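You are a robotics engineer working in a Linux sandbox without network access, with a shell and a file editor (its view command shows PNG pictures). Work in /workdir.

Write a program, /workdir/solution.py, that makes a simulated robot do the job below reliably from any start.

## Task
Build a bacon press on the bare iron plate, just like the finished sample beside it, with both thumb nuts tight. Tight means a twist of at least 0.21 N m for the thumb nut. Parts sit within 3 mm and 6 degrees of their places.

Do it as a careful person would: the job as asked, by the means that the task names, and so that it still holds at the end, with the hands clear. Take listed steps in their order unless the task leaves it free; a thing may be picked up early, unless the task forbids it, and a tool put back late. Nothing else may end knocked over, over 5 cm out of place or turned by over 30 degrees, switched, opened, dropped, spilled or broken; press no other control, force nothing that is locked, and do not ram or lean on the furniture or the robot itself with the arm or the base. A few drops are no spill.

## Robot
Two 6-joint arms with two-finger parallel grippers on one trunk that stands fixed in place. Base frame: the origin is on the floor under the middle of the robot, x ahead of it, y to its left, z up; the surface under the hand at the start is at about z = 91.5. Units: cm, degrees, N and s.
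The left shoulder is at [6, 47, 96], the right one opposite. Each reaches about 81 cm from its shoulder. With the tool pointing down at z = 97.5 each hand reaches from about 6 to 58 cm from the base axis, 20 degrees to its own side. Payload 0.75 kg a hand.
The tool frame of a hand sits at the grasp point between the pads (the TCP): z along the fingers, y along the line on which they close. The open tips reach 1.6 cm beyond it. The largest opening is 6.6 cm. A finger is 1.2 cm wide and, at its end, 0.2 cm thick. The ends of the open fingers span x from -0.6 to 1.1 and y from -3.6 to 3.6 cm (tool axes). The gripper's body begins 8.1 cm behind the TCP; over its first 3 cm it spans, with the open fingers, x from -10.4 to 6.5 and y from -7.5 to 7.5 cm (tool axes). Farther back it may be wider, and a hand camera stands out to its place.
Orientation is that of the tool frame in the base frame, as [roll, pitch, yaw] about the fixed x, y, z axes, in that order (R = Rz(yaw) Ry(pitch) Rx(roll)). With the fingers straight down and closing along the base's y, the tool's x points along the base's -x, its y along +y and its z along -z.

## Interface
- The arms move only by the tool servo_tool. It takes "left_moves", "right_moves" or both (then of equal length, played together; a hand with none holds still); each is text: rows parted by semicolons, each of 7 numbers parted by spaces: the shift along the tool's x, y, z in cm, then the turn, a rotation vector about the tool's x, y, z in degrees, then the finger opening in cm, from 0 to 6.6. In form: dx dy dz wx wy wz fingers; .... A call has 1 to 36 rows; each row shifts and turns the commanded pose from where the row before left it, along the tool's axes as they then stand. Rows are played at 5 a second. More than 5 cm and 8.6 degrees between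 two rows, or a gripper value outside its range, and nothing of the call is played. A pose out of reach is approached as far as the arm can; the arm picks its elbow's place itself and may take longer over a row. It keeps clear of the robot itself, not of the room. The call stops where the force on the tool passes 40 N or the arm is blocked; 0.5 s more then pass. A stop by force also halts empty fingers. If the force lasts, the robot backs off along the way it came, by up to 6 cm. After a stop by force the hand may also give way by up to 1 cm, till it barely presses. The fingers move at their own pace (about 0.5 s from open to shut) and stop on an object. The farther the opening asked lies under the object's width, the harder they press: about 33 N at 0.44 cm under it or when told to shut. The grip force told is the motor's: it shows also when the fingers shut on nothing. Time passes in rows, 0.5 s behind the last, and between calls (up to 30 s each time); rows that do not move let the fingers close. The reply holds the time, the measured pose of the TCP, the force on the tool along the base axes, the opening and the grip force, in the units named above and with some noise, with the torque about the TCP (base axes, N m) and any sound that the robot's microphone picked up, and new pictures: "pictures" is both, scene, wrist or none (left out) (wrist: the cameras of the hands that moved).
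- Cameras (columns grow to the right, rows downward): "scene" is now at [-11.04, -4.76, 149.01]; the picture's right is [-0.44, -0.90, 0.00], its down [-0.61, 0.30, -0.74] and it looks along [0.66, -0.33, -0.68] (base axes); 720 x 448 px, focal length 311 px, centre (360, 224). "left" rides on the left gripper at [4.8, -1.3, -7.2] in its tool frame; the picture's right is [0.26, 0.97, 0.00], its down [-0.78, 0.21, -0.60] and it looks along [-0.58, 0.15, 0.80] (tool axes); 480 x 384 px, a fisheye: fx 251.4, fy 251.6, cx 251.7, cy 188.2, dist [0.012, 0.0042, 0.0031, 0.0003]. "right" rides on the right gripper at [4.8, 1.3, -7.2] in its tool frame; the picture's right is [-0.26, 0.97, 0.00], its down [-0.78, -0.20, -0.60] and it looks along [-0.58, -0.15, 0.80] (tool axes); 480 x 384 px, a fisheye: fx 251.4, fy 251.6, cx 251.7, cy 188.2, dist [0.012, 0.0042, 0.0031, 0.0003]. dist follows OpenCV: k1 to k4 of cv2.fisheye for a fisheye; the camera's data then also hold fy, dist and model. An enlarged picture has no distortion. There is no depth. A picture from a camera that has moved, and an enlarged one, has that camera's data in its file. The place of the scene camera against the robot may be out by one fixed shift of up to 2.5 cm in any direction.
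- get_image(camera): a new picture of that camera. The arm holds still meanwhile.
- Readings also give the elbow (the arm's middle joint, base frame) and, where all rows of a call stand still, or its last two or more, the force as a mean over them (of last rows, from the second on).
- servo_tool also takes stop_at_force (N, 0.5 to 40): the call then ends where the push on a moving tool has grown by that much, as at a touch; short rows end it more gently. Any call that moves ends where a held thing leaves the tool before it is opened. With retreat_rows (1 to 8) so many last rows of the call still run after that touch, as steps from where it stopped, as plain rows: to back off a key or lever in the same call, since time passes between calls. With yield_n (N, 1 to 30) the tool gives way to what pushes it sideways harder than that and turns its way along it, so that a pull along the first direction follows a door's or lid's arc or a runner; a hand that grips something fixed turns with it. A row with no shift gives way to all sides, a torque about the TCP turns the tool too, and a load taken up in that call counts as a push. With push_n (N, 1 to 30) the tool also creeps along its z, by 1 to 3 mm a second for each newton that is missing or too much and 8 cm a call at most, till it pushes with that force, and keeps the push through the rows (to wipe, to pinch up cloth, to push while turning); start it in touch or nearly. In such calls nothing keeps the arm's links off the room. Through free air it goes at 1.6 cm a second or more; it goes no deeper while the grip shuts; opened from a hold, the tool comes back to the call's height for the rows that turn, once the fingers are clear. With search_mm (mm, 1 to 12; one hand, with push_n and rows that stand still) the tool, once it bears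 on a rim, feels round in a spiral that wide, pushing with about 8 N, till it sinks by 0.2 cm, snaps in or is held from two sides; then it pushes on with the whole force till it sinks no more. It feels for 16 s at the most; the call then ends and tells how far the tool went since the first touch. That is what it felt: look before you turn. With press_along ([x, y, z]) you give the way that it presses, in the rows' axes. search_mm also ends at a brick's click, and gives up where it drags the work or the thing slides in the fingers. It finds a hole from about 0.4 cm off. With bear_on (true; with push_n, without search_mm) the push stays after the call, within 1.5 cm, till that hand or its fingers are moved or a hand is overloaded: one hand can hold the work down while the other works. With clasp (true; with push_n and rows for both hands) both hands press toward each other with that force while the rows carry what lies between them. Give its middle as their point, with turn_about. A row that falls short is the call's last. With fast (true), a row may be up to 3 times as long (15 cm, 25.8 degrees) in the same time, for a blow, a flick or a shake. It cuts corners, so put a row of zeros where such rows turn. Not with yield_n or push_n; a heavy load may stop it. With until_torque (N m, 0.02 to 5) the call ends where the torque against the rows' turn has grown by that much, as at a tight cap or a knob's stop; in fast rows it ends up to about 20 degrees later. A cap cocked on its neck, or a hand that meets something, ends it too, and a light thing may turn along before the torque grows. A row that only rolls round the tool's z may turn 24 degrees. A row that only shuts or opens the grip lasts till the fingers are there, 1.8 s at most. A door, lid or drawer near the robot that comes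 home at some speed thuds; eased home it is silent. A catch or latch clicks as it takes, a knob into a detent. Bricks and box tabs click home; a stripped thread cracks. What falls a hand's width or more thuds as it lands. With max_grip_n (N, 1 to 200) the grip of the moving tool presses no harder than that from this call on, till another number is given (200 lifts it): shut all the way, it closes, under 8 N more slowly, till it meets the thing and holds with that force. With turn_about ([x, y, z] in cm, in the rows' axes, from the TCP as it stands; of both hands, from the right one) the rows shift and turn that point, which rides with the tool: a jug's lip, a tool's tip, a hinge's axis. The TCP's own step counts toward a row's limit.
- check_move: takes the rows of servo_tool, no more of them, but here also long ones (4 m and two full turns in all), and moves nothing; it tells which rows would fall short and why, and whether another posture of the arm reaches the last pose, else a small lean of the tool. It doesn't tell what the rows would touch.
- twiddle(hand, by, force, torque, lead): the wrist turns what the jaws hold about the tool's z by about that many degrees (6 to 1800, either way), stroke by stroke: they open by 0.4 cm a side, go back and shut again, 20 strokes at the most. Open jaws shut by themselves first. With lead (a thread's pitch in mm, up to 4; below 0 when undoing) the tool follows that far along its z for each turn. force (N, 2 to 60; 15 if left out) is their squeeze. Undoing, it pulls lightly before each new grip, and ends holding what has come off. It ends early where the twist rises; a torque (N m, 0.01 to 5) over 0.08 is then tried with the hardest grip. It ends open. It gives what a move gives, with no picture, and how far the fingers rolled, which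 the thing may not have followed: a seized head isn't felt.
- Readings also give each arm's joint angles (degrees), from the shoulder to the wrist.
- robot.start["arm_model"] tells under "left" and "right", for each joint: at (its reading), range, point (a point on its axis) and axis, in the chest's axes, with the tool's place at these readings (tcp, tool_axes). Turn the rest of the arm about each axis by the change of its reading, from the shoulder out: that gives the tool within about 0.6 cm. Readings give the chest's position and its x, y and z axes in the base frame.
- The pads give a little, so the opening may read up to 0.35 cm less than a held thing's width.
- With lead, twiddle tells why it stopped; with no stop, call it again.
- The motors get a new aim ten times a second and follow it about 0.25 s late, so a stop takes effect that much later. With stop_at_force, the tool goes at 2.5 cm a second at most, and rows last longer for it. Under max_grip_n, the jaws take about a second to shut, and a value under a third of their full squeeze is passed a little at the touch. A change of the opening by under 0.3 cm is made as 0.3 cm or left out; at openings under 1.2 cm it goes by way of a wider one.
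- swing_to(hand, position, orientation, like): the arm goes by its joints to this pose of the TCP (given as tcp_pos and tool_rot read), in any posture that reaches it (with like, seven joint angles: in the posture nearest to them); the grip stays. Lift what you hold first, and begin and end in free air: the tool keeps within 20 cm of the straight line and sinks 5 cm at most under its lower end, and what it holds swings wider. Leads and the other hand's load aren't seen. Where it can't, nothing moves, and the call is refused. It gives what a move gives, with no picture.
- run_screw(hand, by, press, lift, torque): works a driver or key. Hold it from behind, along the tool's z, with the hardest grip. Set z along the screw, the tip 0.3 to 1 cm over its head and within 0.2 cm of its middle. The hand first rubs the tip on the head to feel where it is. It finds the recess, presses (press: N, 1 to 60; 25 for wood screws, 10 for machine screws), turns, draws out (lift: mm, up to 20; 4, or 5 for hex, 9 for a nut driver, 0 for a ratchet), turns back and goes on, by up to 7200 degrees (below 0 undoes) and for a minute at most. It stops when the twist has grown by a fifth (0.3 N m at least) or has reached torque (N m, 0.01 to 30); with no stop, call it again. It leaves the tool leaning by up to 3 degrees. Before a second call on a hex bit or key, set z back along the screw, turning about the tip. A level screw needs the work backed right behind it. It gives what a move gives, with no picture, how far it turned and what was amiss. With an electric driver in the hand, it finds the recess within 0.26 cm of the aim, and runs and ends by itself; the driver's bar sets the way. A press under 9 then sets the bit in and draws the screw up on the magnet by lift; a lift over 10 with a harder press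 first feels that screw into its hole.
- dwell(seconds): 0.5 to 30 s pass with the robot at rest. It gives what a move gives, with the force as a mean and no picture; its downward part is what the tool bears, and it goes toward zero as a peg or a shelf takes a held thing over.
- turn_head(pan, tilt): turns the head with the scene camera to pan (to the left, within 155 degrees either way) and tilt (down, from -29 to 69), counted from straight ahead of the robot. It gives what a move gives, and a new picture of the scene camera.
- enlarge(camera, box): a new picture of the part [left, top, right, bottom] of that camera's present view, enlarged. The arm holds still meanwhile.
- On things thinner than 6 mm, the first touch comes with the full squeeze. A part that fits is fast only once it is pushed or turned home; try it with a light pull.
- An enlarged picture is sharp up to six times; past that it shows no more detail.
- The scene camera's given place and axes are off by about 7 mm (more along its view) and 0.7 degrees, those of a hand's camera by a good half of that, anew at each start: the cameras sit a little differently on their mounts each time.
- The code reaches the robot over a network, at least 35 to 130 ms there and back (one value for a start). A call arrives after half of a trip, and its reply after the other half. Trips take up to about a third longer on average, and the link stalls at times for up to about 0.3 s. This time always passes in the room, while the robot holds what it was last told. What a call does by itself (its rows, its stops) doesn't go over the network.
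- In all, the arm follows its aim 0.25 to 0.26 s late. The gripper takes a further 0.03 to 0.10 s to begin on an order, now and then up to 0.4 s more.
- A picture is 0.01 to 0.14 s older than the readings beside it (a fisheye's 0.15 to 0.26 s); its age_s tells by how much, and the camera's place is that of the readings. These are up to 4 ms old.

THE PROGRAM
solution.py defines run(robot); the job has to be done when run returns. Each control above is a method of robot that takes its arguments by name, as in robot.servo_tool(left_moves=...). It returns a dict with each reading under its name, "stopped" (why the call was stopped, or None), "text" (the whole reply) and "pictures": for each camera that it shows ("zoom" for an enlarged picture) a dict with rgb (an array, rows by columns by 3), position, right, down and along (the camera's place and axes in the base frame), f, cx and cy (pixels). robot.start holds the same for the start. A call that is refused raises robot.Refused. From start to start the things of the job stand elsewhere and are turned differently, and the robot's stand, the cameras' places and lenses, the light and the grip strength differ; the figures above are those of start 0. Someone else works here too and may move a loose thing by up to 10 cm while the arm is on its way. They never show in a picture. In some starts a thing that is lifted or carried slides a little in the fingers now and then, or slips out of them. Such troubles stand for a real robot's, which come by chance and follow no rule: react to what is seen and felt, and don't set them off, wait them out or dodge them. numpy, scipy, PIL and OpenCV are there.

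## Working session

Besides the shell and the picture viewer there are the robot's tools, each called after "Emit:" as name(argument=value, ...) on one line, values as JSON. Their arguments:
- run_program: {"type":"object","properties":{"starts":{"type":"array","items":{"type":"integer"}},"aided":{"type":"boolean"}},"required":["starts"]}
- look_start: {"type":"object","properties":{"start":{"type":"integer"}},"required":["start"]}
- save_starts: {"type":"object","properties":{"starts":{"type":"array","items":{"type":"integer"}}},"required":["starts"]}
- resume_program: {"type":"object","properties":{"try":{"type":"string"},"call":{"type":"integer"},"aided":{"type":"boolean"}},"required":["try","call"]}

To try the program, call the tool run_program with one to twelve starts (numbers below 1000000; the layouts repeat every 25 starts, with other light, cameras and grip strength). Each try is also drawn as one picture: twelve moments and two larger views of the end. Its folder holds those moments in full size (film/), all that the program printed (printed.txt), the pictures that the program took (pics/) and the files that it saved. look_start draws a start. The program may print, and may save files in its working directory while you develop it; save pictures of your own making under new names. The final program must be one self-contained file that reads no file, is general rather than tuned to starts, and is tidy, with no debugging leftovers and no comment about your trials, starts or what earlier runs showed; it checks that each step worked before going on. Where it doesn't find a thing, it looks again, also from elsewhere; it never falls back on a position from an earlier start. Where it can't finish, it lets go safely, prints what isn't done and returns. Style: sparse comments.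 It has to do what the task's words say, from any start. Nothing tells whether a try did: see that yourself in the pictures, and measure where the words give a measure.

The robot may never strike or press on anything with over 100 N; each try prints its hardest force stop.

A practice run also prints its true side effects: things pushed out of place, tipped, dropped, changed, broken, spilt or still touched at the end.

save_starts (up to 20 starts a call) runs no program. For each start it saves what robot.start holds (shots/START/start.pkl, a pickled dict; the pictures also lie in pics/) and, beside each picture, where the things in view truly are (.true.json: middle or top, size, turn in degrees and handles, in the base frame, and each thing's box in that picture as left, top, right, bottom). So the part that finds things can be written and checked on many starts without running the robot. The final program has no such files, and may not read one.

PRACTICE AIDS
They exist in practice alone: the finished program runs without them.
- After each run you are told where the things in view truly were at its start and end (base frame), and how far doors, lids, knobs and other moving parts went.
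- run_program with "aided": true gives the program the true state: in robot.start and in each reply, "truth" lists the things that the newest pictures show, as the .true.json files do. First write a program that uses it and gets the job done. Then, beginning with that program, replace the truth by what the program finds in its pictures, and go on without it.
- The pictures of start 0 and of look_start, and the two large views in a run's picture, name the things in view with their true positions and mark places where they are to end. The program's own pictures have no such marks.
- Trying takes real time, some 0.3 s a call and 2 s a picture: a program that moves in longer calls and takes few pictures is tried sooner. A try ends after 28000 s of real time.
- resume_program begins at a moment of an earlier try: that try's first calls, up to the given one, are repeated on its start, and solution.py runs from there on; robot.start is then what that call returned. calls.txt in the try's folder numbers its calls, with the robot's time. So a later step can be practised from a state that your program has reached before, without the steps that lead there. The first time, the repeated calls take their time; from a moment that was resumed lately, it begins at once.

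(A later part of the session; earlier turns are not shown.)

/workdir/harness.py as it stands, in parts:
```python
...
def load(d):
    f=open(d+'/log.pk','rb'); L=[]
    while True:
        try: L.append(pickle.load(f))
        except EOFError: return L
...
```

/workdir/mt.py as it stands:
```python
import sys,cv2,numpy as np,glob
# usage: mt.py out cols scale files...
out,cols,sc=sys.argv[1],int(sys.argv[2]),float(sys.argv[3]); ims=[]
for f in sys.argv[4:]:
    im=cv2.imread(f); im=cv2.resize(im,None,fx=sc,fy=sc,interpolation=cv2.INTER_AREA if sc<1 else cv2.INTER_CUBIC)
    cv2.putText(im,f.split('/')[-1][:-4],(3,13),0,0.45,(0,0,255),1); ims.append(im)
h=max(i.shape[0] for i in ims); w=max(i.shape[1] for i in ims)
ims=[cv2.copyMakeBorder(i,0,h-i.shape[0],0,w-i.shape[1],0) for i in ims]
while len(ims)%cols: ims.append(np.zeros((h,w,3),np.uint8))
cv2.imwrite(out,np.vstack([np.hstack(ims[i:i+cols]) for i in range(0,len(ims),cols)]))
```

```bash
cd /workdir; cat src/i_build.py; cat harness.py dev.py ed.py
```

```text
# ---------------------------------------------------------------- building

TIGHT, FIRM = 0.33, 0.26  # N m: a twist that is enough when felt once, and one that is enough when it lasts


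class Builder(Handler):
    """Stacks the parts on the studs and tightens the nuts."""

    def __init__(self, robot):
        super().__init__(robot)
        self.tight, self.sought, self.setbacks, self.troubled = [], [], 0, False

    @staticmethod
    def level(part):
        """The height of a part's underside over the table, at its higher hole."""
        return apply(part.locate(), np.outer([-1, 1], [STUD_X * (not part.shape.round), 0, 0]))[:, 2].max() - TABLE

    def take_aim(self, part, x, yaw, move):
        """Measures the held part, the plate and the tips of the studs from the side, and ends above them."""
        arm, studs = self.right, [x] if part.shape.round else [-STUD_X, STUD_X]
        for i, T in enumerate(self.viewpoints(arm, self.setting(part, self.on_stud(x, HOVER), yaw), studs)):
            (arm.slide if i else move)(T)
            if not i:
                self.check_held(arm)
            (self.look if i else self.require)(arm, self.plate)
            for tip in (self.tips[stud] for stud in studs):
                if self.in_sight(arm, tip):
                    self.look(arm, tip)
        arm.slide(self.setting(part, self.on_stud(x, HOVER), yaw))
        self.look(arm, self.plate)

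    def hop(self, part, W, yaw, level, count, nudge):
        """Tries to get the held part down past a level where its holes may catch. Later tries are set off from W."""
        arm, radius = self.right, (nudge + 0.007 * count) * bool(count)
        W = flat(W[:2, 3] + radius * unit(2.4 * count), yaw_of(W) + 0.6 * DEG * np.sin(4 * count))

        def aim(height):
            return self.setting(part, shifted(W, (level + height) * UP), yaw)

        arm.slide(aim(0.8), 0.5)
        arm.settle(aim(0.4), self.belief.value[part][:3, 3], 0.05)
        arm.slide(aim(-0.3), 0.25, learn=False)
        arm.slide(shifted(arm.locate(), (aim(-0.95) - arm.locate())[2, 3] * UP), 0.25, learn=False, press=True)
        self.check_held(arm)
        return self.level(part) < level - 0.4

    def thread(self, part, x, yaw):
        """Brings the held part's holes over the tips of the studs."""
        arm, tips = self.right, STUD_TOP - 0.7 * (part.kind == 'shield')
        self.take_aim(part, x, yaw, partial(self.travel, arm))
        for count in range(13):
            if count % 4 == 1:
                arm.lift(HOVER - self.level(part))
                self.take_aim(part, x, yaw, arm.slide)
            if self.hop(part, self.on_stud(x, 0), yaw, tips, count, 0.11):
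                return
        raise Setback('the %s does not go on the stud' % part.name)

    def lower(self, part, seat, yaw):
        """Lets the held part down its studs in stages, easing it past any place where it catches."""
        arm = self.right
        for _ in range(14):
            W, goal = flat(part.xy, yaw_of(part.locate())), max(seat + 0.1, self.level(part) - 1.3)
            arm.slide(self.setting(part, shifted(W, goal * UP), yaw), 0.5, learn=False)
            last = goal < seat + 0.3
            if last or self.level(part) > goal + 0.5:
                self.see_held(arm)
            level = self.level(part)
            if not arm.holds or last and level < seat + 0.7:
                return
            if level > goal + 0.5 and not any(self.hop(part, W, yaw, level, count, 0.05) for count in range(1, 13)):
                break
        raise Setback('the %s sticks on the stud' % part.name)

    def mount(self, part, x, seat, grasp):
        self.thread(part, x, grasp.yaw)
        if part.kind == 'nut':
            self.right.held = None
            part.put(pose((x, 0, seat)), IN_HAND * [1, 1, 3, 1, 1, 1], self.plate)
            self.mounted.append(part)
            return self.run_down(part, seat)
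        self.lower(part, seat, grasp.yaw)
        self.let_go(self.right, pose((x, 0, seat)), IN_HAND, self.plate)
        if self.inspect(part) > seat + 0.5:
            self.take(part, grasp)
            raise Setback('the %s does not lie on its seat' % part.name)
        self.mounted.append(part)

    def inspect(self, part):
        """Draws the open hand back from a part on the studs. Returns the level at which it is seen."""
        arm = self.right
        arm.lift(3.0)
        self.belief.loosen(part, [0, 0, 0.25, 0, 0, 0])
        seen = self.look(arm, part)
        arm.lift(max(0.5, TABLE + HOVER + 1.6 - arm.locate()[2, 3]))
        if not seen:
            self.belief.loosen(part, [0, 0, 0.5, 0, 0, 0])
            self.look(arm, part)
        return self.level(part)

    def tighten(self, idle):
        """Turns the held nut on in small steps. Returns the twists that were felt, less the wrist's own friction."""
        arm, twists = self.right, []
        while arm.order[5] < arm.limits[5, 1] and len(twists) < 20 and max(twists, default=0) < TIGHT:
            arm.roll(arm.order[5] + (6 if twists and twists[-1] < FIRM else 3) * DEG, 3 * DEG)
            twists.append(arm.twist - idle)
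            if len(twists) > 2 and twists[-1] < 0.06:
                break
        return twists

    def run_down(self, nut, seat):
        """Turns the nut that the fingers hold, stroke by stroke, until it is tight."""
        arm, (start, end) = self.right, self.right.limits[5]
        height, idle, twists = TABLE + seat + 0.6 + FINGER_TIP, [0.05], [0.0]
        for stroke in range(14):
            stopped = arm.roll(end, 16 * DEG, until_torque=0.12)
            if stopped:
                twists += self.tighten(np.median(idle))
            else:
                idle.append(arm.twist)
            if stopped or not stroke:
                arm.relax()
            arm.grip(opening_for('nut'))
            if max(twists) >= TIGHT or np.sum(np.array(twists) > FIRM) > 7:
                self.belief.loosen(self.plate, on_top(0.2, 1.5))
                if self.inspect(nut) > seat + 0.4:
                    raise Setback('the nut binds above its seat')
                return self.tight.append(nut)
            arm.roll(start, 23 * DEG)
            if abs(height - arm.locate()[2, 3]) > 0.15:
                arm.settle(shifted(arm.locate(), (height - arm.locate()[2, 3]) * UP), (0, 0, 1), 0.15, 0.15)
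            self.shut(arm, nut)
        raise Setback('the nut does not get tight')

    def find_on_stud(self, part):
        """Sees whether a lost part sits on the stud that it was meant for."""
        name, x, seat = STEPS[len(self.mounted)]
        for turn in (-50, 50) if part.name == name and self.plate.known else ():
            arm = self.visit(self.on_stud(x, 0)[:2, 3] + 5 * unit(self.right.outward(self.plate.xy)), turn)
            part.kind = name
            part.put(pose((x, 0, seat)), IN_HAND * [1, 1, 3, 1, 1, 1], self.plate)
            if self.sight(arm, self.picture_of(arm, part), part, 0.5):
                part.doubtful = False
                return self.mounted.append(part)
            self.lose(part)

    def seek(self, thing):
        if self.sought.count(thing) > 2:
            raise Hopeless('the %s is nowhere to be seen' % thing.name)
        self.sought.append(thing)
        if thing.doubtful:
            self.find_on_stud(thing)
        if not thing.known:
            self.scout(thing)

    def add_part(self):
        """Mounts the next part, or first brings it, or something that hems it in, to a better place."""
        name, x, seat = STEPS[len(self.mounted)]
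        loose = self.standing(self.plate, self.sample, *self.mounted)
        parts = [part for part in loose if part.name == name]
        if not parts:
            return self.seek(next(thing for thing in self.things if thing.name == name and not thing.known))
        plan = cheapest(self.plan_mount(part, x, seat) for part in parts if part.kind == name)
        if plan:
            _, part, take, leave = plan
            self.take(part, take)
            return self.mount(part, x, seat, leave)
        gaps = {other: min(other.distance(apply(part.locate(), part.shape.foot)).min() for part in parts) for other in loose}
        if not any(self.relay(part) for part in sorted(loose, key=gaps.get) if gaps[part] < 6):
            raise Setback('no %s can be reached' % name)

    def advance(self):
        """Does the next thing that is due."""
        for arm in self.arms:
            if arm.held:
                return self.set_aside(arm)
        if not self.right.calibrated:
            return self.calibrate(self.right)
        for thing in self.things:
            if not thing.known and (thing is self.plate or thing not in self.sought):
                return self.seek(thing)
            if thing.known and thing.doubtful:
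                return self.examine(thing)
        for nut, (name, _, seat) in zip(self.mounted, STEPS):
            if name == 'nut' and nut not in self.tight:
                self.belief.loosen(nut, [0, 0, 0.3, 0, 0, 0])
                self.close_on(nut, nut.locate, Grasp(0, self.right, self.right.outward(nut.xy), 0.0, 0.0))
                return self.run_down(nut, seat)
        return self.add_part() if self.in_station(self.plate.locate()) else self.fetch_plate()

    def empty_hands(self):
        for arm in self.arms:
            if arm.held:
                self.set_aside(arm)

    def attempt(self, *actions):
        """Does the actions in turn, and tells whether that went without a setback."""
        try:
            for action in (self.recover,) * self.troubled + actions:
                action()
            self.troubled = False
        except (Setback, self.robot.Refused) as setback:
            print('Setback: %s.' % setback)
            self.setbacks, self.troubled = self.setbacks + 1, True
        return not self.troubled

    def work(self):
        for _ in range(90):
            if len(self.tight) == 2:
                return
            if self.setbacks > 14:
                break
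            self.attempt(self.go_home, self.survey, self.advance)
        raise Hopeless('too much has gone wrong')

    def finish(self):
        any(self.attempt(self.empty_hands, self.go_home) for _ in range(4))
        if len(self.tight) == 2:
            print('The press is built and both nuts are tight.')
        else:
            missing = ', '.join(name for name, _, _ in STEPS[len(self.mounted):]) or 'none'
            print('Not done. Parts not mounted: %s. Nuts not tight: %d.' % (missing, 2 - len(self.tight)))


def run(robot):
    builder = Builder(robot)
    try:
        builder.work()
    except Hopeless as reason:
        print('Giving up: %s.' % reason)
    finally:
        builder.finish()
# development wrapper: logs, overlays, truth comparisons, checkpoints
import dev, pickle, time, os, traceback, copy
from dev import *
class S: n=0; clock=0; truth={}; out=None; last=None; depth=0; t0=time.time(); B=None; pics=True; dir='.'
def say(*a):
    print('%4d %5.1f'%(S.n,S.clock),' '*S.depth+' '.join(str(x) for x in a),file=S.out,flush=True)
def enc(r):
    r=dict(r); r['pictures']={c:{**p,'rgb':cv2.imencode('.png',p['rgb'])[1]} for c,p in r.get('pictures',{}).items()}; return r
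def dec(r):
    r=dict(r); r['pictures']={c:{**p,'rgb':cv2.imdecode(p['rgb'],1)} for c,p in r.get('pictures',{}).items()}; return r
def load(d):
    f=open(d+'/log.pk','rb'); L=[]
    while True:
        try: L.append(pickle.load(f))
        except EOFError: return L
def note(r):
    S.clock=r.get('clock',S.clock); S.last=r
    if r.get('truth'): S.truth=r['truth']
class Log:
    def __init__(s,robot):
        s.r=robot; s.start=robot.start; s.Refused=robot.Refused; s.f=open('log.pk','wb'); pickle.dump((S.n,'start',{},enc(robot.start)),s.f); note(robot.start)
    def __getattr__(s,n):
        def f(**k):
            r=getattr(s.r,n)(**k); S.n+=1; pickle.dump((S.n,n,k,enc(r)),s.f); s.f.flush(); note(r)
            if r.get('stopped'): say('STOPPED',r['stopped'])
            for key in r:
                if 'sound' in key or 'heard' in key: say('SOUND',key,r[key])
            return r
        return f
class Replay:
    class Refused(Exception): pass
    def __init__(s,d):
        s.L={x[0]:x for x in load(d)}; s.start=dec(s.L[min(s.L)][3])
    def __getattr__(s,n):
        def f(**k):
            S.n+=1
            if S.n not in s.L or s.L[S.n][1]!=n: raise SystemExit('replay diverged at %d: %s'%(S.n,n))
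            r=dec(s.L[S.n][3]); note(r); return r
        return f
def err(thing):
    T=thing.locate(); c=[t for t in S.truth if thing.name in t['name']]
    if not c: return ''
    t=min(c,key=lambda t:np.linalg.norm(np.array(t['centre'][:2])-T[:2,3]))
    m=apply(T,[0,0,t['size'][2]/2])
    return 'true %s err %s%s tilt %s/%.1f'%(np.array(t['centre']),m-t['centre'],'' if thing.shape.round else ' yaw %.1f'%(wrap(yaw_of(T)-t['yaw']*DEG,np.pi)/DEG),t['tilt'],np.arccos(min(1,T[2,2]))/DEG)
def short(x):
    if isinstance(x,Arm): return x.side
    if isinstance(x,Thing): return x.kind+(str(x.xy.round(1)) if x.known else '?')
    if isinstance(x,np.ndarray) and x.shape==(4,4): return 'T%s'%x[:3,3].round(2)
    if isinstance(x,(list,tuple)): return '('+','.join(short(y) for y in x[:7])+')'
    if isinstance(x,(float,np.floating)): return '%.2f'%x
    if callable(x): return 'f'
    return str(x)
def trace(cls,name,ret=False):
    f=getattr(cls,name)
    def g(self,*a,**k):
        if not ret: say(name,*[short(x) for x in a])
        S.depth+=1; t=time.process_time()
        try: r=f(self,*a,**k)
        finally: S.depth-=1
        if ret: say(name,short(a[0]) if a else '','->',short(r),'%.1fs'%(time.process_time()-t))
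        return r
    setattr(cls,name,g)
for n in 'calibrate take put_down fetch_plate thread mount run_down let_go recover scout pull lower examine find_on_stud'.split():
    if hasattr(Builder,n): trace(Builder,n)
for n in 'plan_mount plan_relay plan_righting hop inspect tighten'.split(): trace(Builder,n,True)
_init=Sighting.__init__
def init(self,*a,**k): _init(self,*a,**k); S.sighting=self
Sighting.__init__=init
_sight=Watcher.sight
def sight(self,arm,view,thing,*a,**k):
    _,T,cov=self.expect(arm,thing); r=_sight(self,arm,view,thing,*a,**k); s=S.sighting; d=between(T,s.T); _,T2,_=self.expect(arm,thing); e=between(T,T2)
    if s.score>0 or not a: say('see',thing.kind,'OK' if r else 'FAIL','%.2f %.2f'%(s.score,s.seen),'sd',np.sqrt(np.diag(cov)[:3]),'d',e[:3],(e[3:]/DEG).round(1),err(thing))
    if S.pics and s.score>0: cv2.imwrite(S.dir+'/s%04d_%s.jpg'%(S.n,thing.kind),draw(view,[s])[...,::-1])
    return r
Watcher.sight=sight
_fing=Watcher.look_at_fingers
def fing(self,arm):
    r=_fing(self,arm); d=between(arm.told_mount,self.belief.value[arm.mount]); say('fingers %.2f'%S.sighting.score,arm.told_mount[:3,:3]@d[:3],d[3:]/DEG); return r
Watcher.look_at_fingers=fing
_search=Watcher.search
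def search(self,view,things,*a,**k):
    t=time.process_time(); r=_search(self,view,things,*a,**k)
    say('survey %.1fs real %d'%(time.process_time()-t,time.time()-S.t0),' '.join(short(t) for t in things))
    say('  offsets',*[self.belief.value[a.offsets]/DEG for a in self.arms],'scene',between(self.told_head,self.belief.value['scene'])[:3],'plate',err(self.plate) if self.plate.known else '')
    im=np.clip(view.rgb,0,255).astype(np.uint8); im[~view.unclaimed]=im[~view.unclaimed]*[.7,1,.7]
    if S.pics: cv2.imwrite(S.dir+'/o%04d.jpg'%S.n,im[...,::-1])
    return r
Watcher.search=search
_follow=Arm.follow
def follow(self,path,*a,**k):
    try: return _follow(self,path,*a,**k)
    finally:
        T=self.locate(); say('go',self.side[0],len(path),T[:3,3],'miss',(T-self.locate(q=path[-1]))[:3,3],((self.q-path[-1])/DEG).round(1),'F',np.array(S.last.get(self.side+'_force',0)).round(0),'w',self.width)
Arm.follow=follow
_grip=Arm.grip
def grip(self,o,*a,**k):
    p=self.locate()[:3,3]; r=_grip(self,o,*a,**k); say('grip',o,'w',self.width,S.last.get(self.side+'_grasp_force'),'moved',self.locate()[:3,3]-p); return r
Arm.grip=grip
_print=print
dev.print=lambda *a: (say('PRINT',*a),S.said.append(1),len(S.said)>6 and 'Setback' in a[0] or _print(str(a[0]).replace('the right arm stopped','r').replace('(right hand)','')[:90]))
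S.said=[]
def checkpoint(B):
    keep=B.robot,B.overview
    B.robot=B.right.robot=B.left.robot=B.overview=None
    pickle.dump((S.n,B),open(S.dir+'/ck%04d.pk'%S.n,'wb'))
    B.robot,B.overview=keep; B.right.robot=B.left.robot=B.robot
def restore(f,robot):
    S.n,B=pickle.load(open(f,'rb')); B.robot=B.right.robot=B.left.robot=robot
    if not hasattr(B,'sought'):
        B.sought,B.setbacks,B.troubled,B.sample=[],0,False,B.things[1]
        for t in B.things+list(B.tips.values()): t.name=t.kind; t.doubtful=not t.known; t.__dict__.pop('shape',None)
    B.troubled=False
    return B
_survey=Watcher.survey
def survey(self): checkpoint(self); return _survey(self)
Watcher.survey=survey
def main(robot,ck=None,body=None):
    S.out=open('dev.txt','w')
    if ck: S.n=int(ck[-7:-3])
    robot=Log(robot); B=restore(ck,robot) if ck else Builder(robot)
    try:
        if body: body(B)
        else:
            try: B.work()
            except Hopeless as e: dev.print('Giving up: %s'%e)
            B.finish()
    except Exception:
        say(traceback.format_exc()); print(traceback.format_exc()[-160:])
    say('end real %d'%(time.time()-S.t0))
def offline(d,ck=None,body=None):
    S.out=sys.stdout; S.dir='/workdir/pics/off'; os.makedirs(S.dir,exist_ok=True); robot=Replay(d)
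    B=restore(d+'/ck%04d.pk'%ck,robot) if ck else Builder(robot); S.B=B
    body(B) if body else B.work()
_roll=Arm.roll
def roll(self,*a,**k):
    r=_roll(self,*a,**k); say('roll %.1f order %.1f twist %.2f'%(self.q[5]/DEG,self.order[5]/DEG,self.twist),self.locate()[:3,3],'w',self.width,[(t['centre'],t['yaw'],t['tilt']) for t in S.truth if ('nut' in t['name'] or 'plate' in t['name']) and t['centre'][2]>96]); return r
Arm.roll=roll

_identify=Watcher.identify
def identify(self,arm,part):
    S.fits=[]; _i=Sighting.__init__
    def i2(s,view,shape,*a,**k): _i(s,view,shape,*a,**k); S.fits.append((next(k for k in SHAPES if SHAPES[k] is shape),s,view))
    Sighting.__init__=i2
    try: return _identify(self,arm,part)
    finally:
        Sighting.__init__=_i; best={}
        for k,s,v in S.fits[:-1]:
            if k not in best or s.score>best[k].score: best[k]=s
        say('IDENT',part.kind,{k:'%.2f/%.2f'%(s.score,s.seen) for k,s in best.items()},err(part))
Watcher.identify=identify
import pickle,glob,sys,time
def build():
    return ''.join(open(f).read() for f in sorted(glob.glob('/workdir/src/*.py')))
for _f in sorted(glob.glob('/workdir/src/*.py')): exec(compile(open(_f).read(),_f,'exec'))
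np.set_printoptions(precision=2,suppress=True,linewidth=220)
def draw(view,sightings,scale=1):
    im=cv2.resize(np.clip(view.rgb,0,255).astype(np.uint8),None,fx=scale,fy=scale,interpolation=cv2.INTER_CUBIC)
    for s in sightings:
        if hasattr(s,'points'):
            for u,w in zip(*s.points): cv2.circle(im,tuple(np.round((u+.5)*scale*8-4).astype(int)),7,(0,255,0) if w>0.25 else (255,0,0),-1,cv2.LINE_AA,3)
    return im
def sheet(ims,cols,name='/workdir/pics/m.png'):
    h=max(i.shape[0] for i in ims); w=max(i.shape[1] for i in ims)
    ims=[cv2.copyMakeBorder(i,0,h-i.shape[0],0,w-i.shape[1],0) for i in ims]
    while len(ims)%cols: ims.append(np.zeros((h,w,3),np.uint8))
    cv2.imwrite(name,np.vstack([np.hstack(ims[i:i+cols]) for i in range(0,len(ims),cols)])[...,::-1])
def sub(f,a,b):
    f='/workdir/src/'+f; s=open(f).read(); assert s.count(a)==1,(f,a,s.count(a)); open(f,'w').write(s.replace(a,b))
def cut(f,a,b,new):
    f='/workdir/src/'+f; s=open(f).read(); i=s.index(a); j=s.index(b,i+1) if b else len(s); open(f,'w').write(s[:i]+new+s[j:])
```

```bash
cd /workdir; grep -n "mount grip\|thread grip\|lower grip\|STOPPED\|PRINT" runs/019_start29/dev.txt | cut -c1-200; n=$(grep -n "mount grip" runs/019_start29/dev.txt | head -1 | cut -d: -f1); sed -n "$n,\$p" runs/019_start29/dev.txt | head -70 | cut -c1-230
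```

```text
116:  93 206.3 PRINT Setback: the nut has slipped.
417: 323 610.6   STOPPED stopped in row 3 (right hand): the force on the tool passed its limit at 40 N (the readings are from after the stop); the commanded pose is now the measured one
419: 323 610.6 PRINT Setback: the right arm stopped (stopped in row 3 (right hand): the force on the tool passed its limit at 40 N (the readings are from after the stop); the commanded pose is now the
421: 324 611.8  STOPPED stopped in row 4 (right hand): the force on the tool passed its limit at 40 N (the readings are from after the stop); the commanded pose is now the measured one
423: 324 611.8 PRINT Setback: the right arm stopped (stopped in row 4 (right hand): the force on the tool passed its limit at 40 N (the readings are from after the stop); the commanded pose is now the
999: 832 1221.2 plan_mount grip[ 54.3 -51.9] -> (0.57,grip[ 54.3 -51.9],(0.26,right,0.77,0.00,-0.00),(0.31,right,1.59,0.00,-0.00)) 0.0s
1011: 842 1236.1 mount grip[ 54.2 -52. ] 0 7.70 (0.31,right,1.59,0.00,-0.00)
1012: 842 1236.1  thread grip[ 54.2 -52. ] 0 1.59
1057: 883 1277.6  lower grip[ 42.  -24.1] 7.70 1.59
 832 1221.2 plan_mount grip[ 54.3 -51.9] -> (0.57,grip[ 54.3 -51.9],(0.26,right,0.77,0.00,-0.00),(0.31,right,1.59,0.00,-0.00)) 0.0s
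 832 1221.2 take grip[ 54.3 -51.9] (0.26,right,0.77,0.00,-0.00)
 833 1228.0  go r 13 [ 54.81 -51.13  96.99] miss [ 0.23  0.51 -0.76] [ 0.3  0.9 -0.1  0.8 -0.4 -0.5] F [ 4. -1.  6.] w 4.43
 834 1228.0  see grip OK 0.82 0.70 sd [0.33 0.46 0.24] d [-0.03  0.21 -0.1 ] [0.1 0.1 0.8] true [ 53.8 -51.4  92.5] err [ 0.42 -0.4  -0.  ] yaw -0.3 tilt 0/0.0
 835 1229.4  go r 2 [ 54.61 -51.22  94.51] miss [0.14 0.33 0.06] [ 0.2  0.2 -0.4  0.4  0.2 -0.2] F [18. -2.  3.] w 4.43
 836 1229.4  see grip OK 0.79 0.71 sd [0.08 0.07 0.12] d [-0.03 -0.05  0.03] [ 0.  -0.1  0. ] true [ 53.8 -51.4  92.5] err [ 0.42 -0.43 -0.  ] yaw -0.2 tilt 0/0.0
 837 1231.0  go r 3 [ 54.61 -51.26  93.94] miss [0.14 0.32 0.39] [ 0.3 -0.2 -0.4  0.2  0.2 -0.1] F [17. -2.  3.] w 4.43
 838 1232.2  go r 2 [ 54.54 -51.31  93.61] miss [0.08 0.27 0.06] [ 0.3  0.  -0.1 -0.   0.   0. ] F [17.  0.  3.] w 4.43
 839 1233.2  go r 1 [ 54.52 -51.5   93.6 ] miss [0.06 0.09 0.05] [ 0.1 -0.1  0.1  0.  -0.2 -0.2] F [16. -0.  3.] w 4.43
 840 1234.7  grip 0.0 w 2.68 32.6 moved [ 0.01 -0.12  0.01]
 841 1236.1  go r 3 [ 54.51 -51.71  96.26] miss [-0.02 -0.1  -0.35] [-0.1  0.2  0.3 -0.1 -0.3  0.1] F [-3.  1. -8.] w 2.68
 842 1236.1  see grip OK 0.88 0.57 sd [0.15 0.14 0.34] d [-0.12  0.02  0.05] [ 0.5 -0.3 -0.2] true [ 53.8 -51.6  95.2] err [ 0.37 -0.46  0.03] yaw -0.3 tilt 0/0.6
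 842 1236.1 mount grip[ 54.2 -52. ] 0 7.70 (0.31,right,1.59,0.00,-0.00)
 842 1236.1  thread grip[ 54.2 -52. ] 0 1.59
 843 1240.3   go r 15 [ 38.87 -26.66 106.15] miss [-0.05 -0.14  0.39] [ 0.4 -0.9  0.5 -1.1 -0.6  0.5] F [13.  8.  7.] w 2.68
 844 1240.3   see grip OK 0.86 0.59 sd [0.09 0.09 0.31] d [-0.02  0.01 -0.2 ] [ 0.1 -0.3  0.1] true [ 38.5 -26.9 104.8] err [ 0.48 -0.23  0.1 ] yaw 0.3 tilt 2/1.2
 845 1240.3   see plate OK 0.85 0.20 sd [0.33 0.4  0.16] d [-0.01 -0.09  0.01] [-0.1  0.  -0.3] true [ 41.4 -23.7  96.9] err [ 0.51 -0.24  0.05] yaw -0.0 tilt 0/0.0
 846 1240.3   see tip OK 0.78 0.65 sd [0.11 0.11 0.12] d [ 0.03 -0.    0.  ] [-0.  0.  0.] 
 847 1240.3   see tip OK 0.81 0.58 sd [0.05 0.09 0.13] d [-0.    0.    0.01] [-0. -0. -0.] 
 848 1243.8   go r 7 [ 47.94 -29.45 105.87] miss [-0.06 -0.16  0.11] [-0.1 -0.3  0.2 -0.1  0.   0.3] F [-17.  -7. -10.] w 2.68
 849 1243.8   see plate OK 0.76 0.28 sd [0.13 0.1  0.12] d [-0.04  0.03  0.01] [-0.  0.  0.] true [ 41.4 -23.7  96.9] err [ 0.48 -0.23  0.05] yaw -0.1 tilt 0/0.0
 850 1243.8   see tip OK 0.55 0.34 sd [0.09 0.07 0.1 ] d [-0.06 -0.03 -0.06] [ 0. -0.  0.] 
 851 1246.3   go r 6 [ 41.85 -23.48 106.2 ] miss [-0.01 -0.05  0.24] [ 0.1 -0.2 -0.2 -0.4  0.2  0.4] F [16. 11.  7.] w 2.68
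 852 1246.3   see plate FAIL 0.93 0.13 sd [0.09 0.09 0.11] d [0. 0. 0.] [0. 0. 0.] true [ 41.4 -23.7  96.9] err [ 0.47 -0.25  0.05] yaw -0.2 tilt 0/0.0
 853 1247.7    go r 2 [ 41.96 -23.59 105.65] miss [ 0.1  -0.16  0.19] [-0.1 -0.1 -0.2 -0.4  0.1  0.3] F [14. 10.  7.] w 2.68
 854 1248.9    go r 2 [ 41.87 -23.36 105.27] miss [0.02 0.07 0.22] [ 0.2 -0.  -0.3 -0.4  0.1 -0.1] F [14.  9.  6.] w 2.68
 855 1249.9    go r 1 [ 41.87 -23.48 105.07] miss [ 0.02 -0.05  0.02] [ 0.  -0.1  0.1 -0.2 -0.   0.4] F [13. 10.  6.] w 2.68
 856 1250.9    go r 1 [ 41.8  -23.39 105.02] miss [-0.04  0.03 -0.03] [ 0.   0.   0.   0.1  0.1 -0.2] F [11.  7.  3.] w 2.68
 857 1251.9    go r 1 [ 42.03 -23.39 105.26] miss [0.18 0.04 0.21] [-0.1  0.  -0.4  0.  -0.1 -0. ] F [-1.  0. -6.] w 2.68
 858 1253.5    go r 4 [ 41.95 -23.41 104.73] miss [0.1  0.02 0.38] [-0.  -0.2 -0.5 -0.   0.1  0.3] F [ 8.  5. 19.] w 2.68
 859 1255.3    go r 5 [ 41.92 -23.42 104.74] miss [-0.04 -0.01  1.04] [ 0.  -1.  -0.5  0.   0.1 -0.2] F [10.  6. 19.] w 2.68
 860 1255.3    see grip OK 0.81 0.57 sd [0.09 0.09 0.31] d [-0.03  0.03  0.08] [ 0.4  1.8 -0.3] true [ 41.6 -23.7 103.4] err [ 0.4  -0.14  0.16] yaw -0.8 tilt 2/1.4
 860 1255.3   hop grip[ 42.  -23.9] -> False 0.2s
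 861 1256.5   go r 1 [ 41.91 -23.42 105.77] miss [-0.08 -0.07 -0.04] [-0.  -0.1  0.2 -0.   0.1 -0.4] F [-13.  -8.  -9.] w 2.68
 862 1258.7   go r 6 [ 47.98 -29.35 105.72] miss [-0.03 -0.01 -0.17] [-0.2  0.2 -0.   0.4  0.2 -0.4] F [-17.  -6. -10.] w 2.68
 863 1258.7   see grip OK 0.86 0.59 sd [0.09 0.09 0.31] d [ 0.   -0.02 -0.05] [-0.2 -0.8  0.2] true [ 47.7 -29.5 104.4] err [ 0.37 -0.26  0.11] yaw -0.8 tilt 1/1.1
 864 1258.7   see plate OK 0.78 0.28 sd [0.12 0.12 0.13] d [ 0.03  0.04 -0.  ] [0.  0.  0.1] true [ 41.4 -23.7  96.9] err [ 0.46 -0.25  0.05] yaw -0.2 tilt 0/0.0
 865 1258.7   see tip OK 0.60 0.34 sd [0.08 0.07 0.11] d [0.01 0.01 0.02] [-0.  0. -0.] 
 866 1260.7   go r 2 [ 50.98 -29.36 105.8 ] miss [-0.03 -0.09 -0.09] [-0.1  0.2 -0.2 -0.   0.4  0.1] F [-21.  -7. -11.] w 2.68
 867 1260.7   see plate OK 0.82 0.31 sd [0.09 0.1  0.12] d [-0.02  0.09 -0.09] [0.1 0.2 0.1] true [ 41.4 -23.7  96.9] err [ 0.43 -0.23  0.05] yaw -0.2 tilt 0/0.0
 868 1260.7   see tip OK 0.65 0.99 sd [0.07 0.06 0.1 ] d [0.01 0.02 0.05] [-0. -0. -0.] 
 869 1263.6   go r 8 [ 41.91 -23.57 106.  ] miss [ 0.08 -0.15  0.06] [-0.  -0.4  0.5 -0.5 -0.6  0.2] F [16. 10.  7.] w 2.68
 870 1263.6   see plate FAIL 0.93 0.13 sd [0.12 0.11 0.13] d [0. 0. 0.] [0. 0. 0.] true [ 41.4 -23.7  96.9] err [ 0.44 -0.23  0.05] yaw -0.2 tilt 0/0.0
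 871 1265.0    go r 2 [ 41.7  -23.24 105.74] miss [-0.06  0.11  0.3 ] [ 0.3 -0.3 -0.1 -0.3 -0.   0.5] F [6. 5. 0.] w 2.68
 872 1266.2    go r 2 [ 41.74 -23.21 105.12] miss [0.   0.13 0.08] [ 0.2 -0.  -0.1 -0.  -0.1  0. ] F [13.  9.  6.] w 2.68
 873 1267.2    go r 1 [ 41.7  -23.29 105.  ] miss [-0.04  0.06 -0.04] [ 0.2 -0.   0.1 -0.3 -0.1  0.1] F [13.  9.  4.] w 2.68
 874 1268.2    go r 1 [ 41.73 -23.29 105.4 ] miss [-0.    0.05  0.36] [-0.1 -0.  -0.7  0.3  0.5 -0. ] F [-5. -3. -9.] w 2.68
 875 1269.2    go r 1 [ 41.78 -23.3  105.02] miss [ 0.04  0.05 -0.02] [ 0.   0.  -0.  -0.  -0.1  0.2] F [13. 10.  7.] w 2.68
 876 1270.5    go r 3 [ 41.8  -23.34 104.72] miss [0.04 0.   0.38] [-0.  -0.1 -0.6 -0.   0.4  0. ] F [ 5.  3. 14.] w 2.68
 877 1272.3    go r 5 [ 41.81 -23.34 104.71] miss [0.01 0.   1.03] [ 0.  -0.5 -1.2 -0.1  1.  -0.1] F [ 6.  4. 24.] w 2.68
 878 1272.3    see grip OK 0.84 0.58 sd [0.09 0.09 0.31] d [ 0.   -0.01 -0.02] [-0.3  0.1  0.1] true [ 41.4 -23.5 103.4] err [ 0.48 -0.26  0.05] yaw -0.6 tilt 2/1.2
 878 1272.3   hop grip[ 41.9 -23.8] -> False 0.2s
 879 1273.8    go r 2 [ 41.88 -23.49 105.4 ] miss [ 0.04  0.06 -0.05] [ 0.   0.2 -0.2 -0.   0.1 -0. ] F [-14.  -8. -10.] w 2.68
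 880 1274.8    go r 1 [ 41.86 -23.56 105.02] miss [ 0.01 -0.02 -0.03] [-0.1 -0.1  0.1  0.2 -0.2 -0.1] F [5. 3. 6.] w 2.68
 881 1276.2    go r 3 [ 41.88 -23.62 104.4 ] miss [ 0.04 -0.07  0.05] [ 0.1  0.2 -0.3 -0.4  0.4  0.1] F [13.  9.  7.] w 2.68
 882 1277.6    go r 3 [ 41.87 -23.59 103.78] miss [-0.    0.03  0.08] [ 0.1 -0.  -0.1 -0.   0.   0.2] F [9. 5. 6.] w 2.68
 883 1277.6    see grip OK 0.76 0.57 sd [0.09 0.09 0.31] d [-0.01 -0.02  0.04] [-0.6  0.5  0.1] true [ 41.5 -23.8 102.4] err [ 0.47 -0.25  0.15] yaw -0.7 tilt 1/1.1
 883 1277.6   hop grip[ 42.  -24.1] -> True 0.2s
 883 1277.6  lower grip[ 42.  -24.1] 7.70 1.59
 884 1279.2   go r 3 [ 41.9  -23.48 102.86] miss [-0.08  0.09  0.3 ] [ 0.2 -0.3 -0.2 -0.1  0.1  0.2] F [7. 5. 7.] w 2.68
 885 1280.6   go r 3 [ 41.88 -23.51 102.11] miss [-0.04 -0.03  0.54] [-0.  -0.4 -0.5  0.   0.6  0. ] F [ 2.  1. 11.] w 2.68
 886 1280.6   see grip OK 0.73 0.56 sd [0.09 0.09 0.31] d [-0.03 -0.07 -0.33] [-0.5  2.4  0.3] true [ 41.5 -23.7 100.8] err [ 0.56 -0.22 -0.24] yaw -0.4 tilt 6/2.3
 886 1280.6  let_go right T[0.  0.  7.7] [0.08 0.08 0.1  0.02 0.02 0.02] plate[ 41.8 -23.9]
 887 1281.9   grip 4.4 w 4.39 0.0 moved [-0.02 -0.02 -0.38]
 888 1283.1   go r 2 [ 41.99 -23.47 104.46] miss [ 0.02 -0.01 -0.27] [-0.   0.1  0.4  0.  -0.4  0.2] F [-10.  -7.  -9.] w 4.39
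 889 1283.1   see grip OK 0.70 0.76 sd [0.18 0.17 0.43] d [ 0.   -0.19  0.14] [0.  0.8 0.7] true [ 41.5 -23.7 100.7] err [ 0.46 -0.19 -0.41] yaw 0.5 tilt 6/0.9
 890 1284.3   go r 1 [ 42.03 -23.35 105.44] miss [0.02 0.02 0.14] [ 0.   0.1 -0.4 -0.   0.3 -0. ] F [-14.  -9.  -9.] w 4.39
 890 1284.3  inspect grip[ 42.  -23.9] -> 7.86 0.2s
 891 1288.3 go r 16 [ 30.28 -47.79 118.48] miss [ 0.28 -0.79 -0.51] [-2.5  0.8  0.4  0.8 -0.1 -2.2] F [10.  1.  7.] w 4.39
 895 1288.3 survey 1.8s real 2220 plate[ 41.8 -23.9] sample[57.4 12.6] lying nut[ 34.  -13.7] lying nut?
```

```bash
cd /workdir; cat solution.py; sed -n 36,56p src/e_survey.py
```

```text
import sys; sys.path.insert(0,'/workdir')
from harness import *
def body(B):
    B.attempt(B.survey,B.advance); B.attempt(B.go_home,B.survey)
    near=lambda name:sorted([t for t in B.things if t.name==name and t.known],key=lambda t:abs(B.right.radius(t.xy)-42))
    nuts=near('nut'); done=[]
    for part,up in ((near('spacer')[0],0),(near('ferrule')[0],0),(nuts[0],1),(nuts[-1],0)):
        name=part.name
        for i in range(3):
            RIGHTING[name]=('lying '+name,50,-38,0)
            ok=B.plan_righting(part,()); 
            if not ok: del RIGHTING[name]
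            B.attempt(lambda:B.relay(part)); RIGHTING.pop(name,None)
            if part.kind!=name: part.put(part.locate()@HALF_TURN,on_top(0.4,3)); break
            B.attempt(B.go_home,B.survey)
        if up and part.kind=='lying nut':
            B.attempt(B.go_home,B.survey); B.attempt(lambda:B.examine(part))
            if part.kind=='lying nut':
                keep=RIGHTING['lying nut']; RIGHTING['lying nut']=('upturned nut',50,-38,0); f=B.room_to_right
                B.room_to_right=lambda arm,p,W,*a: f(arm,p,W@HALF_TURN,*a)
                B.attempt(lambda:B.relay(part)); RIGHTING['lying nut']=keep; del B.room_to_right
        say('TOPPLED',part.kind); B.lose(part); done.append(part); B.attempt(B.go_home,B.survey)
    def nxt():
        for p in done:
            if B.right.held or B.left.held or not p.known or p.doubtful: return B.advance()
        for p in done:
            if p.kind in RIGHTING and B.relay(p): return
        B.over=True
    for i in range(26):
        B.attempt(B.go_home,B.survey,nxt)
        if hasattr(B,'over') or B.setbacks>6: break
def run(robot): main(robot,body=body)

class Overview(View):
    """The stitched picture of the work area, and the search for things in it."""

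    def __init__(self, picture, camera):
        super().__init__(picture)
        self.camera = camera
        logs = np.log((cv2.GaussianBlur(self.rgb, (0, 0), 1.0) + 2) / 200)
        self.colour = np.dstack([np.log(np.exp(logs).mean(2)), -np.diff(logs, axis=2)])
        self.bare = cv2.morphologyEx((self.likeness('table') > 0.3).astype(np.uint8), cv2.MORPH_OPEN, np.ones((5, 5)))
        _, labels, stats, _ = cv2.connectedComponentsWithStats(self.bare)
        top = (labels == 1 + stats[1:, cv2.CC_STAT_AREA].argmax()).astype(np.uint8)
        self.table = cv2.fillConvexPoly(np.zeros_like(top), cv2.convexHull(cv2.findNonZero(top)), 1)
        self.unclaimed = self.table > 0

    def likeness(self, kind):
        if kind not in self.maps:
            bright, red, blue = COLOURS[kind.split()[-1]]
            off = (self.colour - [np.log(bright), red, blue]) / [0.27, 0.07 + 0.1 * red, 0.07 + 0.15 * blue]
            self.maps[kind] = np.exp(-0.5 * (off ** 2).sum(2)).astype(np.float32)
        return self.maps[kind]
```

```bash
cd /workdir; cat > t14.py <<'E'
import sys
from harness import *
L={x[0]:x for x in load(sys.argv[1])}
for n in map(int,sys.argv[2:]):
    r=L[n][3]
    print(n,L[n][1],r.get('clock'))
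    for t in r.get('truth',[]): print('   ',t['name'],t['centre'],t['yaw'],t['tilt'])
E
python t14.py runs/019_start29 886 889 893; python mt.py pics/m.png 2 1.6 runs/019_start29/s0883_grip.jpg runs/019_start29/s0886_grip.jpg runs/019_start29/s0889_grip.jpg
```

```text
886 get_image None
    bacon press plate [41.4, -23.7, 96.9] -89.0 0
    press weight [41.5, -23.6, 93.3] -89.0 0
    copper heat shield [41.4, -23.6, 97.0] -88.0 0
    walnut grip [41.5, -23.7, 100.8] -88.0 6
    steel spacer [41.5, -28.4, 95.6] 23.0 0
    brass ferrule [41.3, -19.0, 98.3] -156.0 0
    steel spacer [41.4, -19.0, 95.6] 111.0 180
    brass ferrule [41.5, -28.4, 98.3] -48.0 0
    thumb nut [33.9, -13.7, 92.9] -157.0 90
    thumb nut [-66.8, -44.3, 0.7] 159.0 180
    finished sample press [56.5, 12.5, 97.1] -90.0 0
889 get_image None
    bacon press plate [41.4, -23.7, 96.9] -89.0 0
    press weight [41.5, -23.6, 93.3] -89.0 0
    copper heat shield [41.4, -23.6, 97.0] -88.0 0
    walnut grip [41.5, -23.7, 100.7] -89.0 6
    steel spacer [41.5, -28.4, 95.6] 23.0 0
    brass ferrule [41.3, -19.0, 98.3] -156.0 0
    steel spacer [41.4, -19.0, 95.6] 111.0 180
    brass ferrule [41.5, -28.4, 98.3] -48.0 0
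    thumb nut [33.9, -13.7, 92.9] -157.0 90
    thumb nut [-66.8, -44.3, 0.7] 159.0 180
    finished sample press [56.5, 12.5, 97.1] -90.0 0
893 enlarge None
    bacon press plate [41.4, -23.7, 96.9] -89.0 0
    press weight [41.5, -23.6, 93.3] -89.0 0
    copper heat shield [41.4, -23.6, 97.0] -88.0 0
    walnut grip [41.5, -23.7, 100.7] -89.0 6
    steel spacer [41.5, -28.4, 95.6] 23.0 0
    brass ferrule [41.3, -19.0, 98.3] -156.0 0
    steel spacer [41.4, -19.0, 95.6] 111.0 180
    brass ferrule [41.5, -28.4, 98.3] -48.0 0
    thumb nut [33.9, -13.7, 92.9] -157.0 90
    thumb nut [-66.8, -44.3, 0.7] 159.0 180
```

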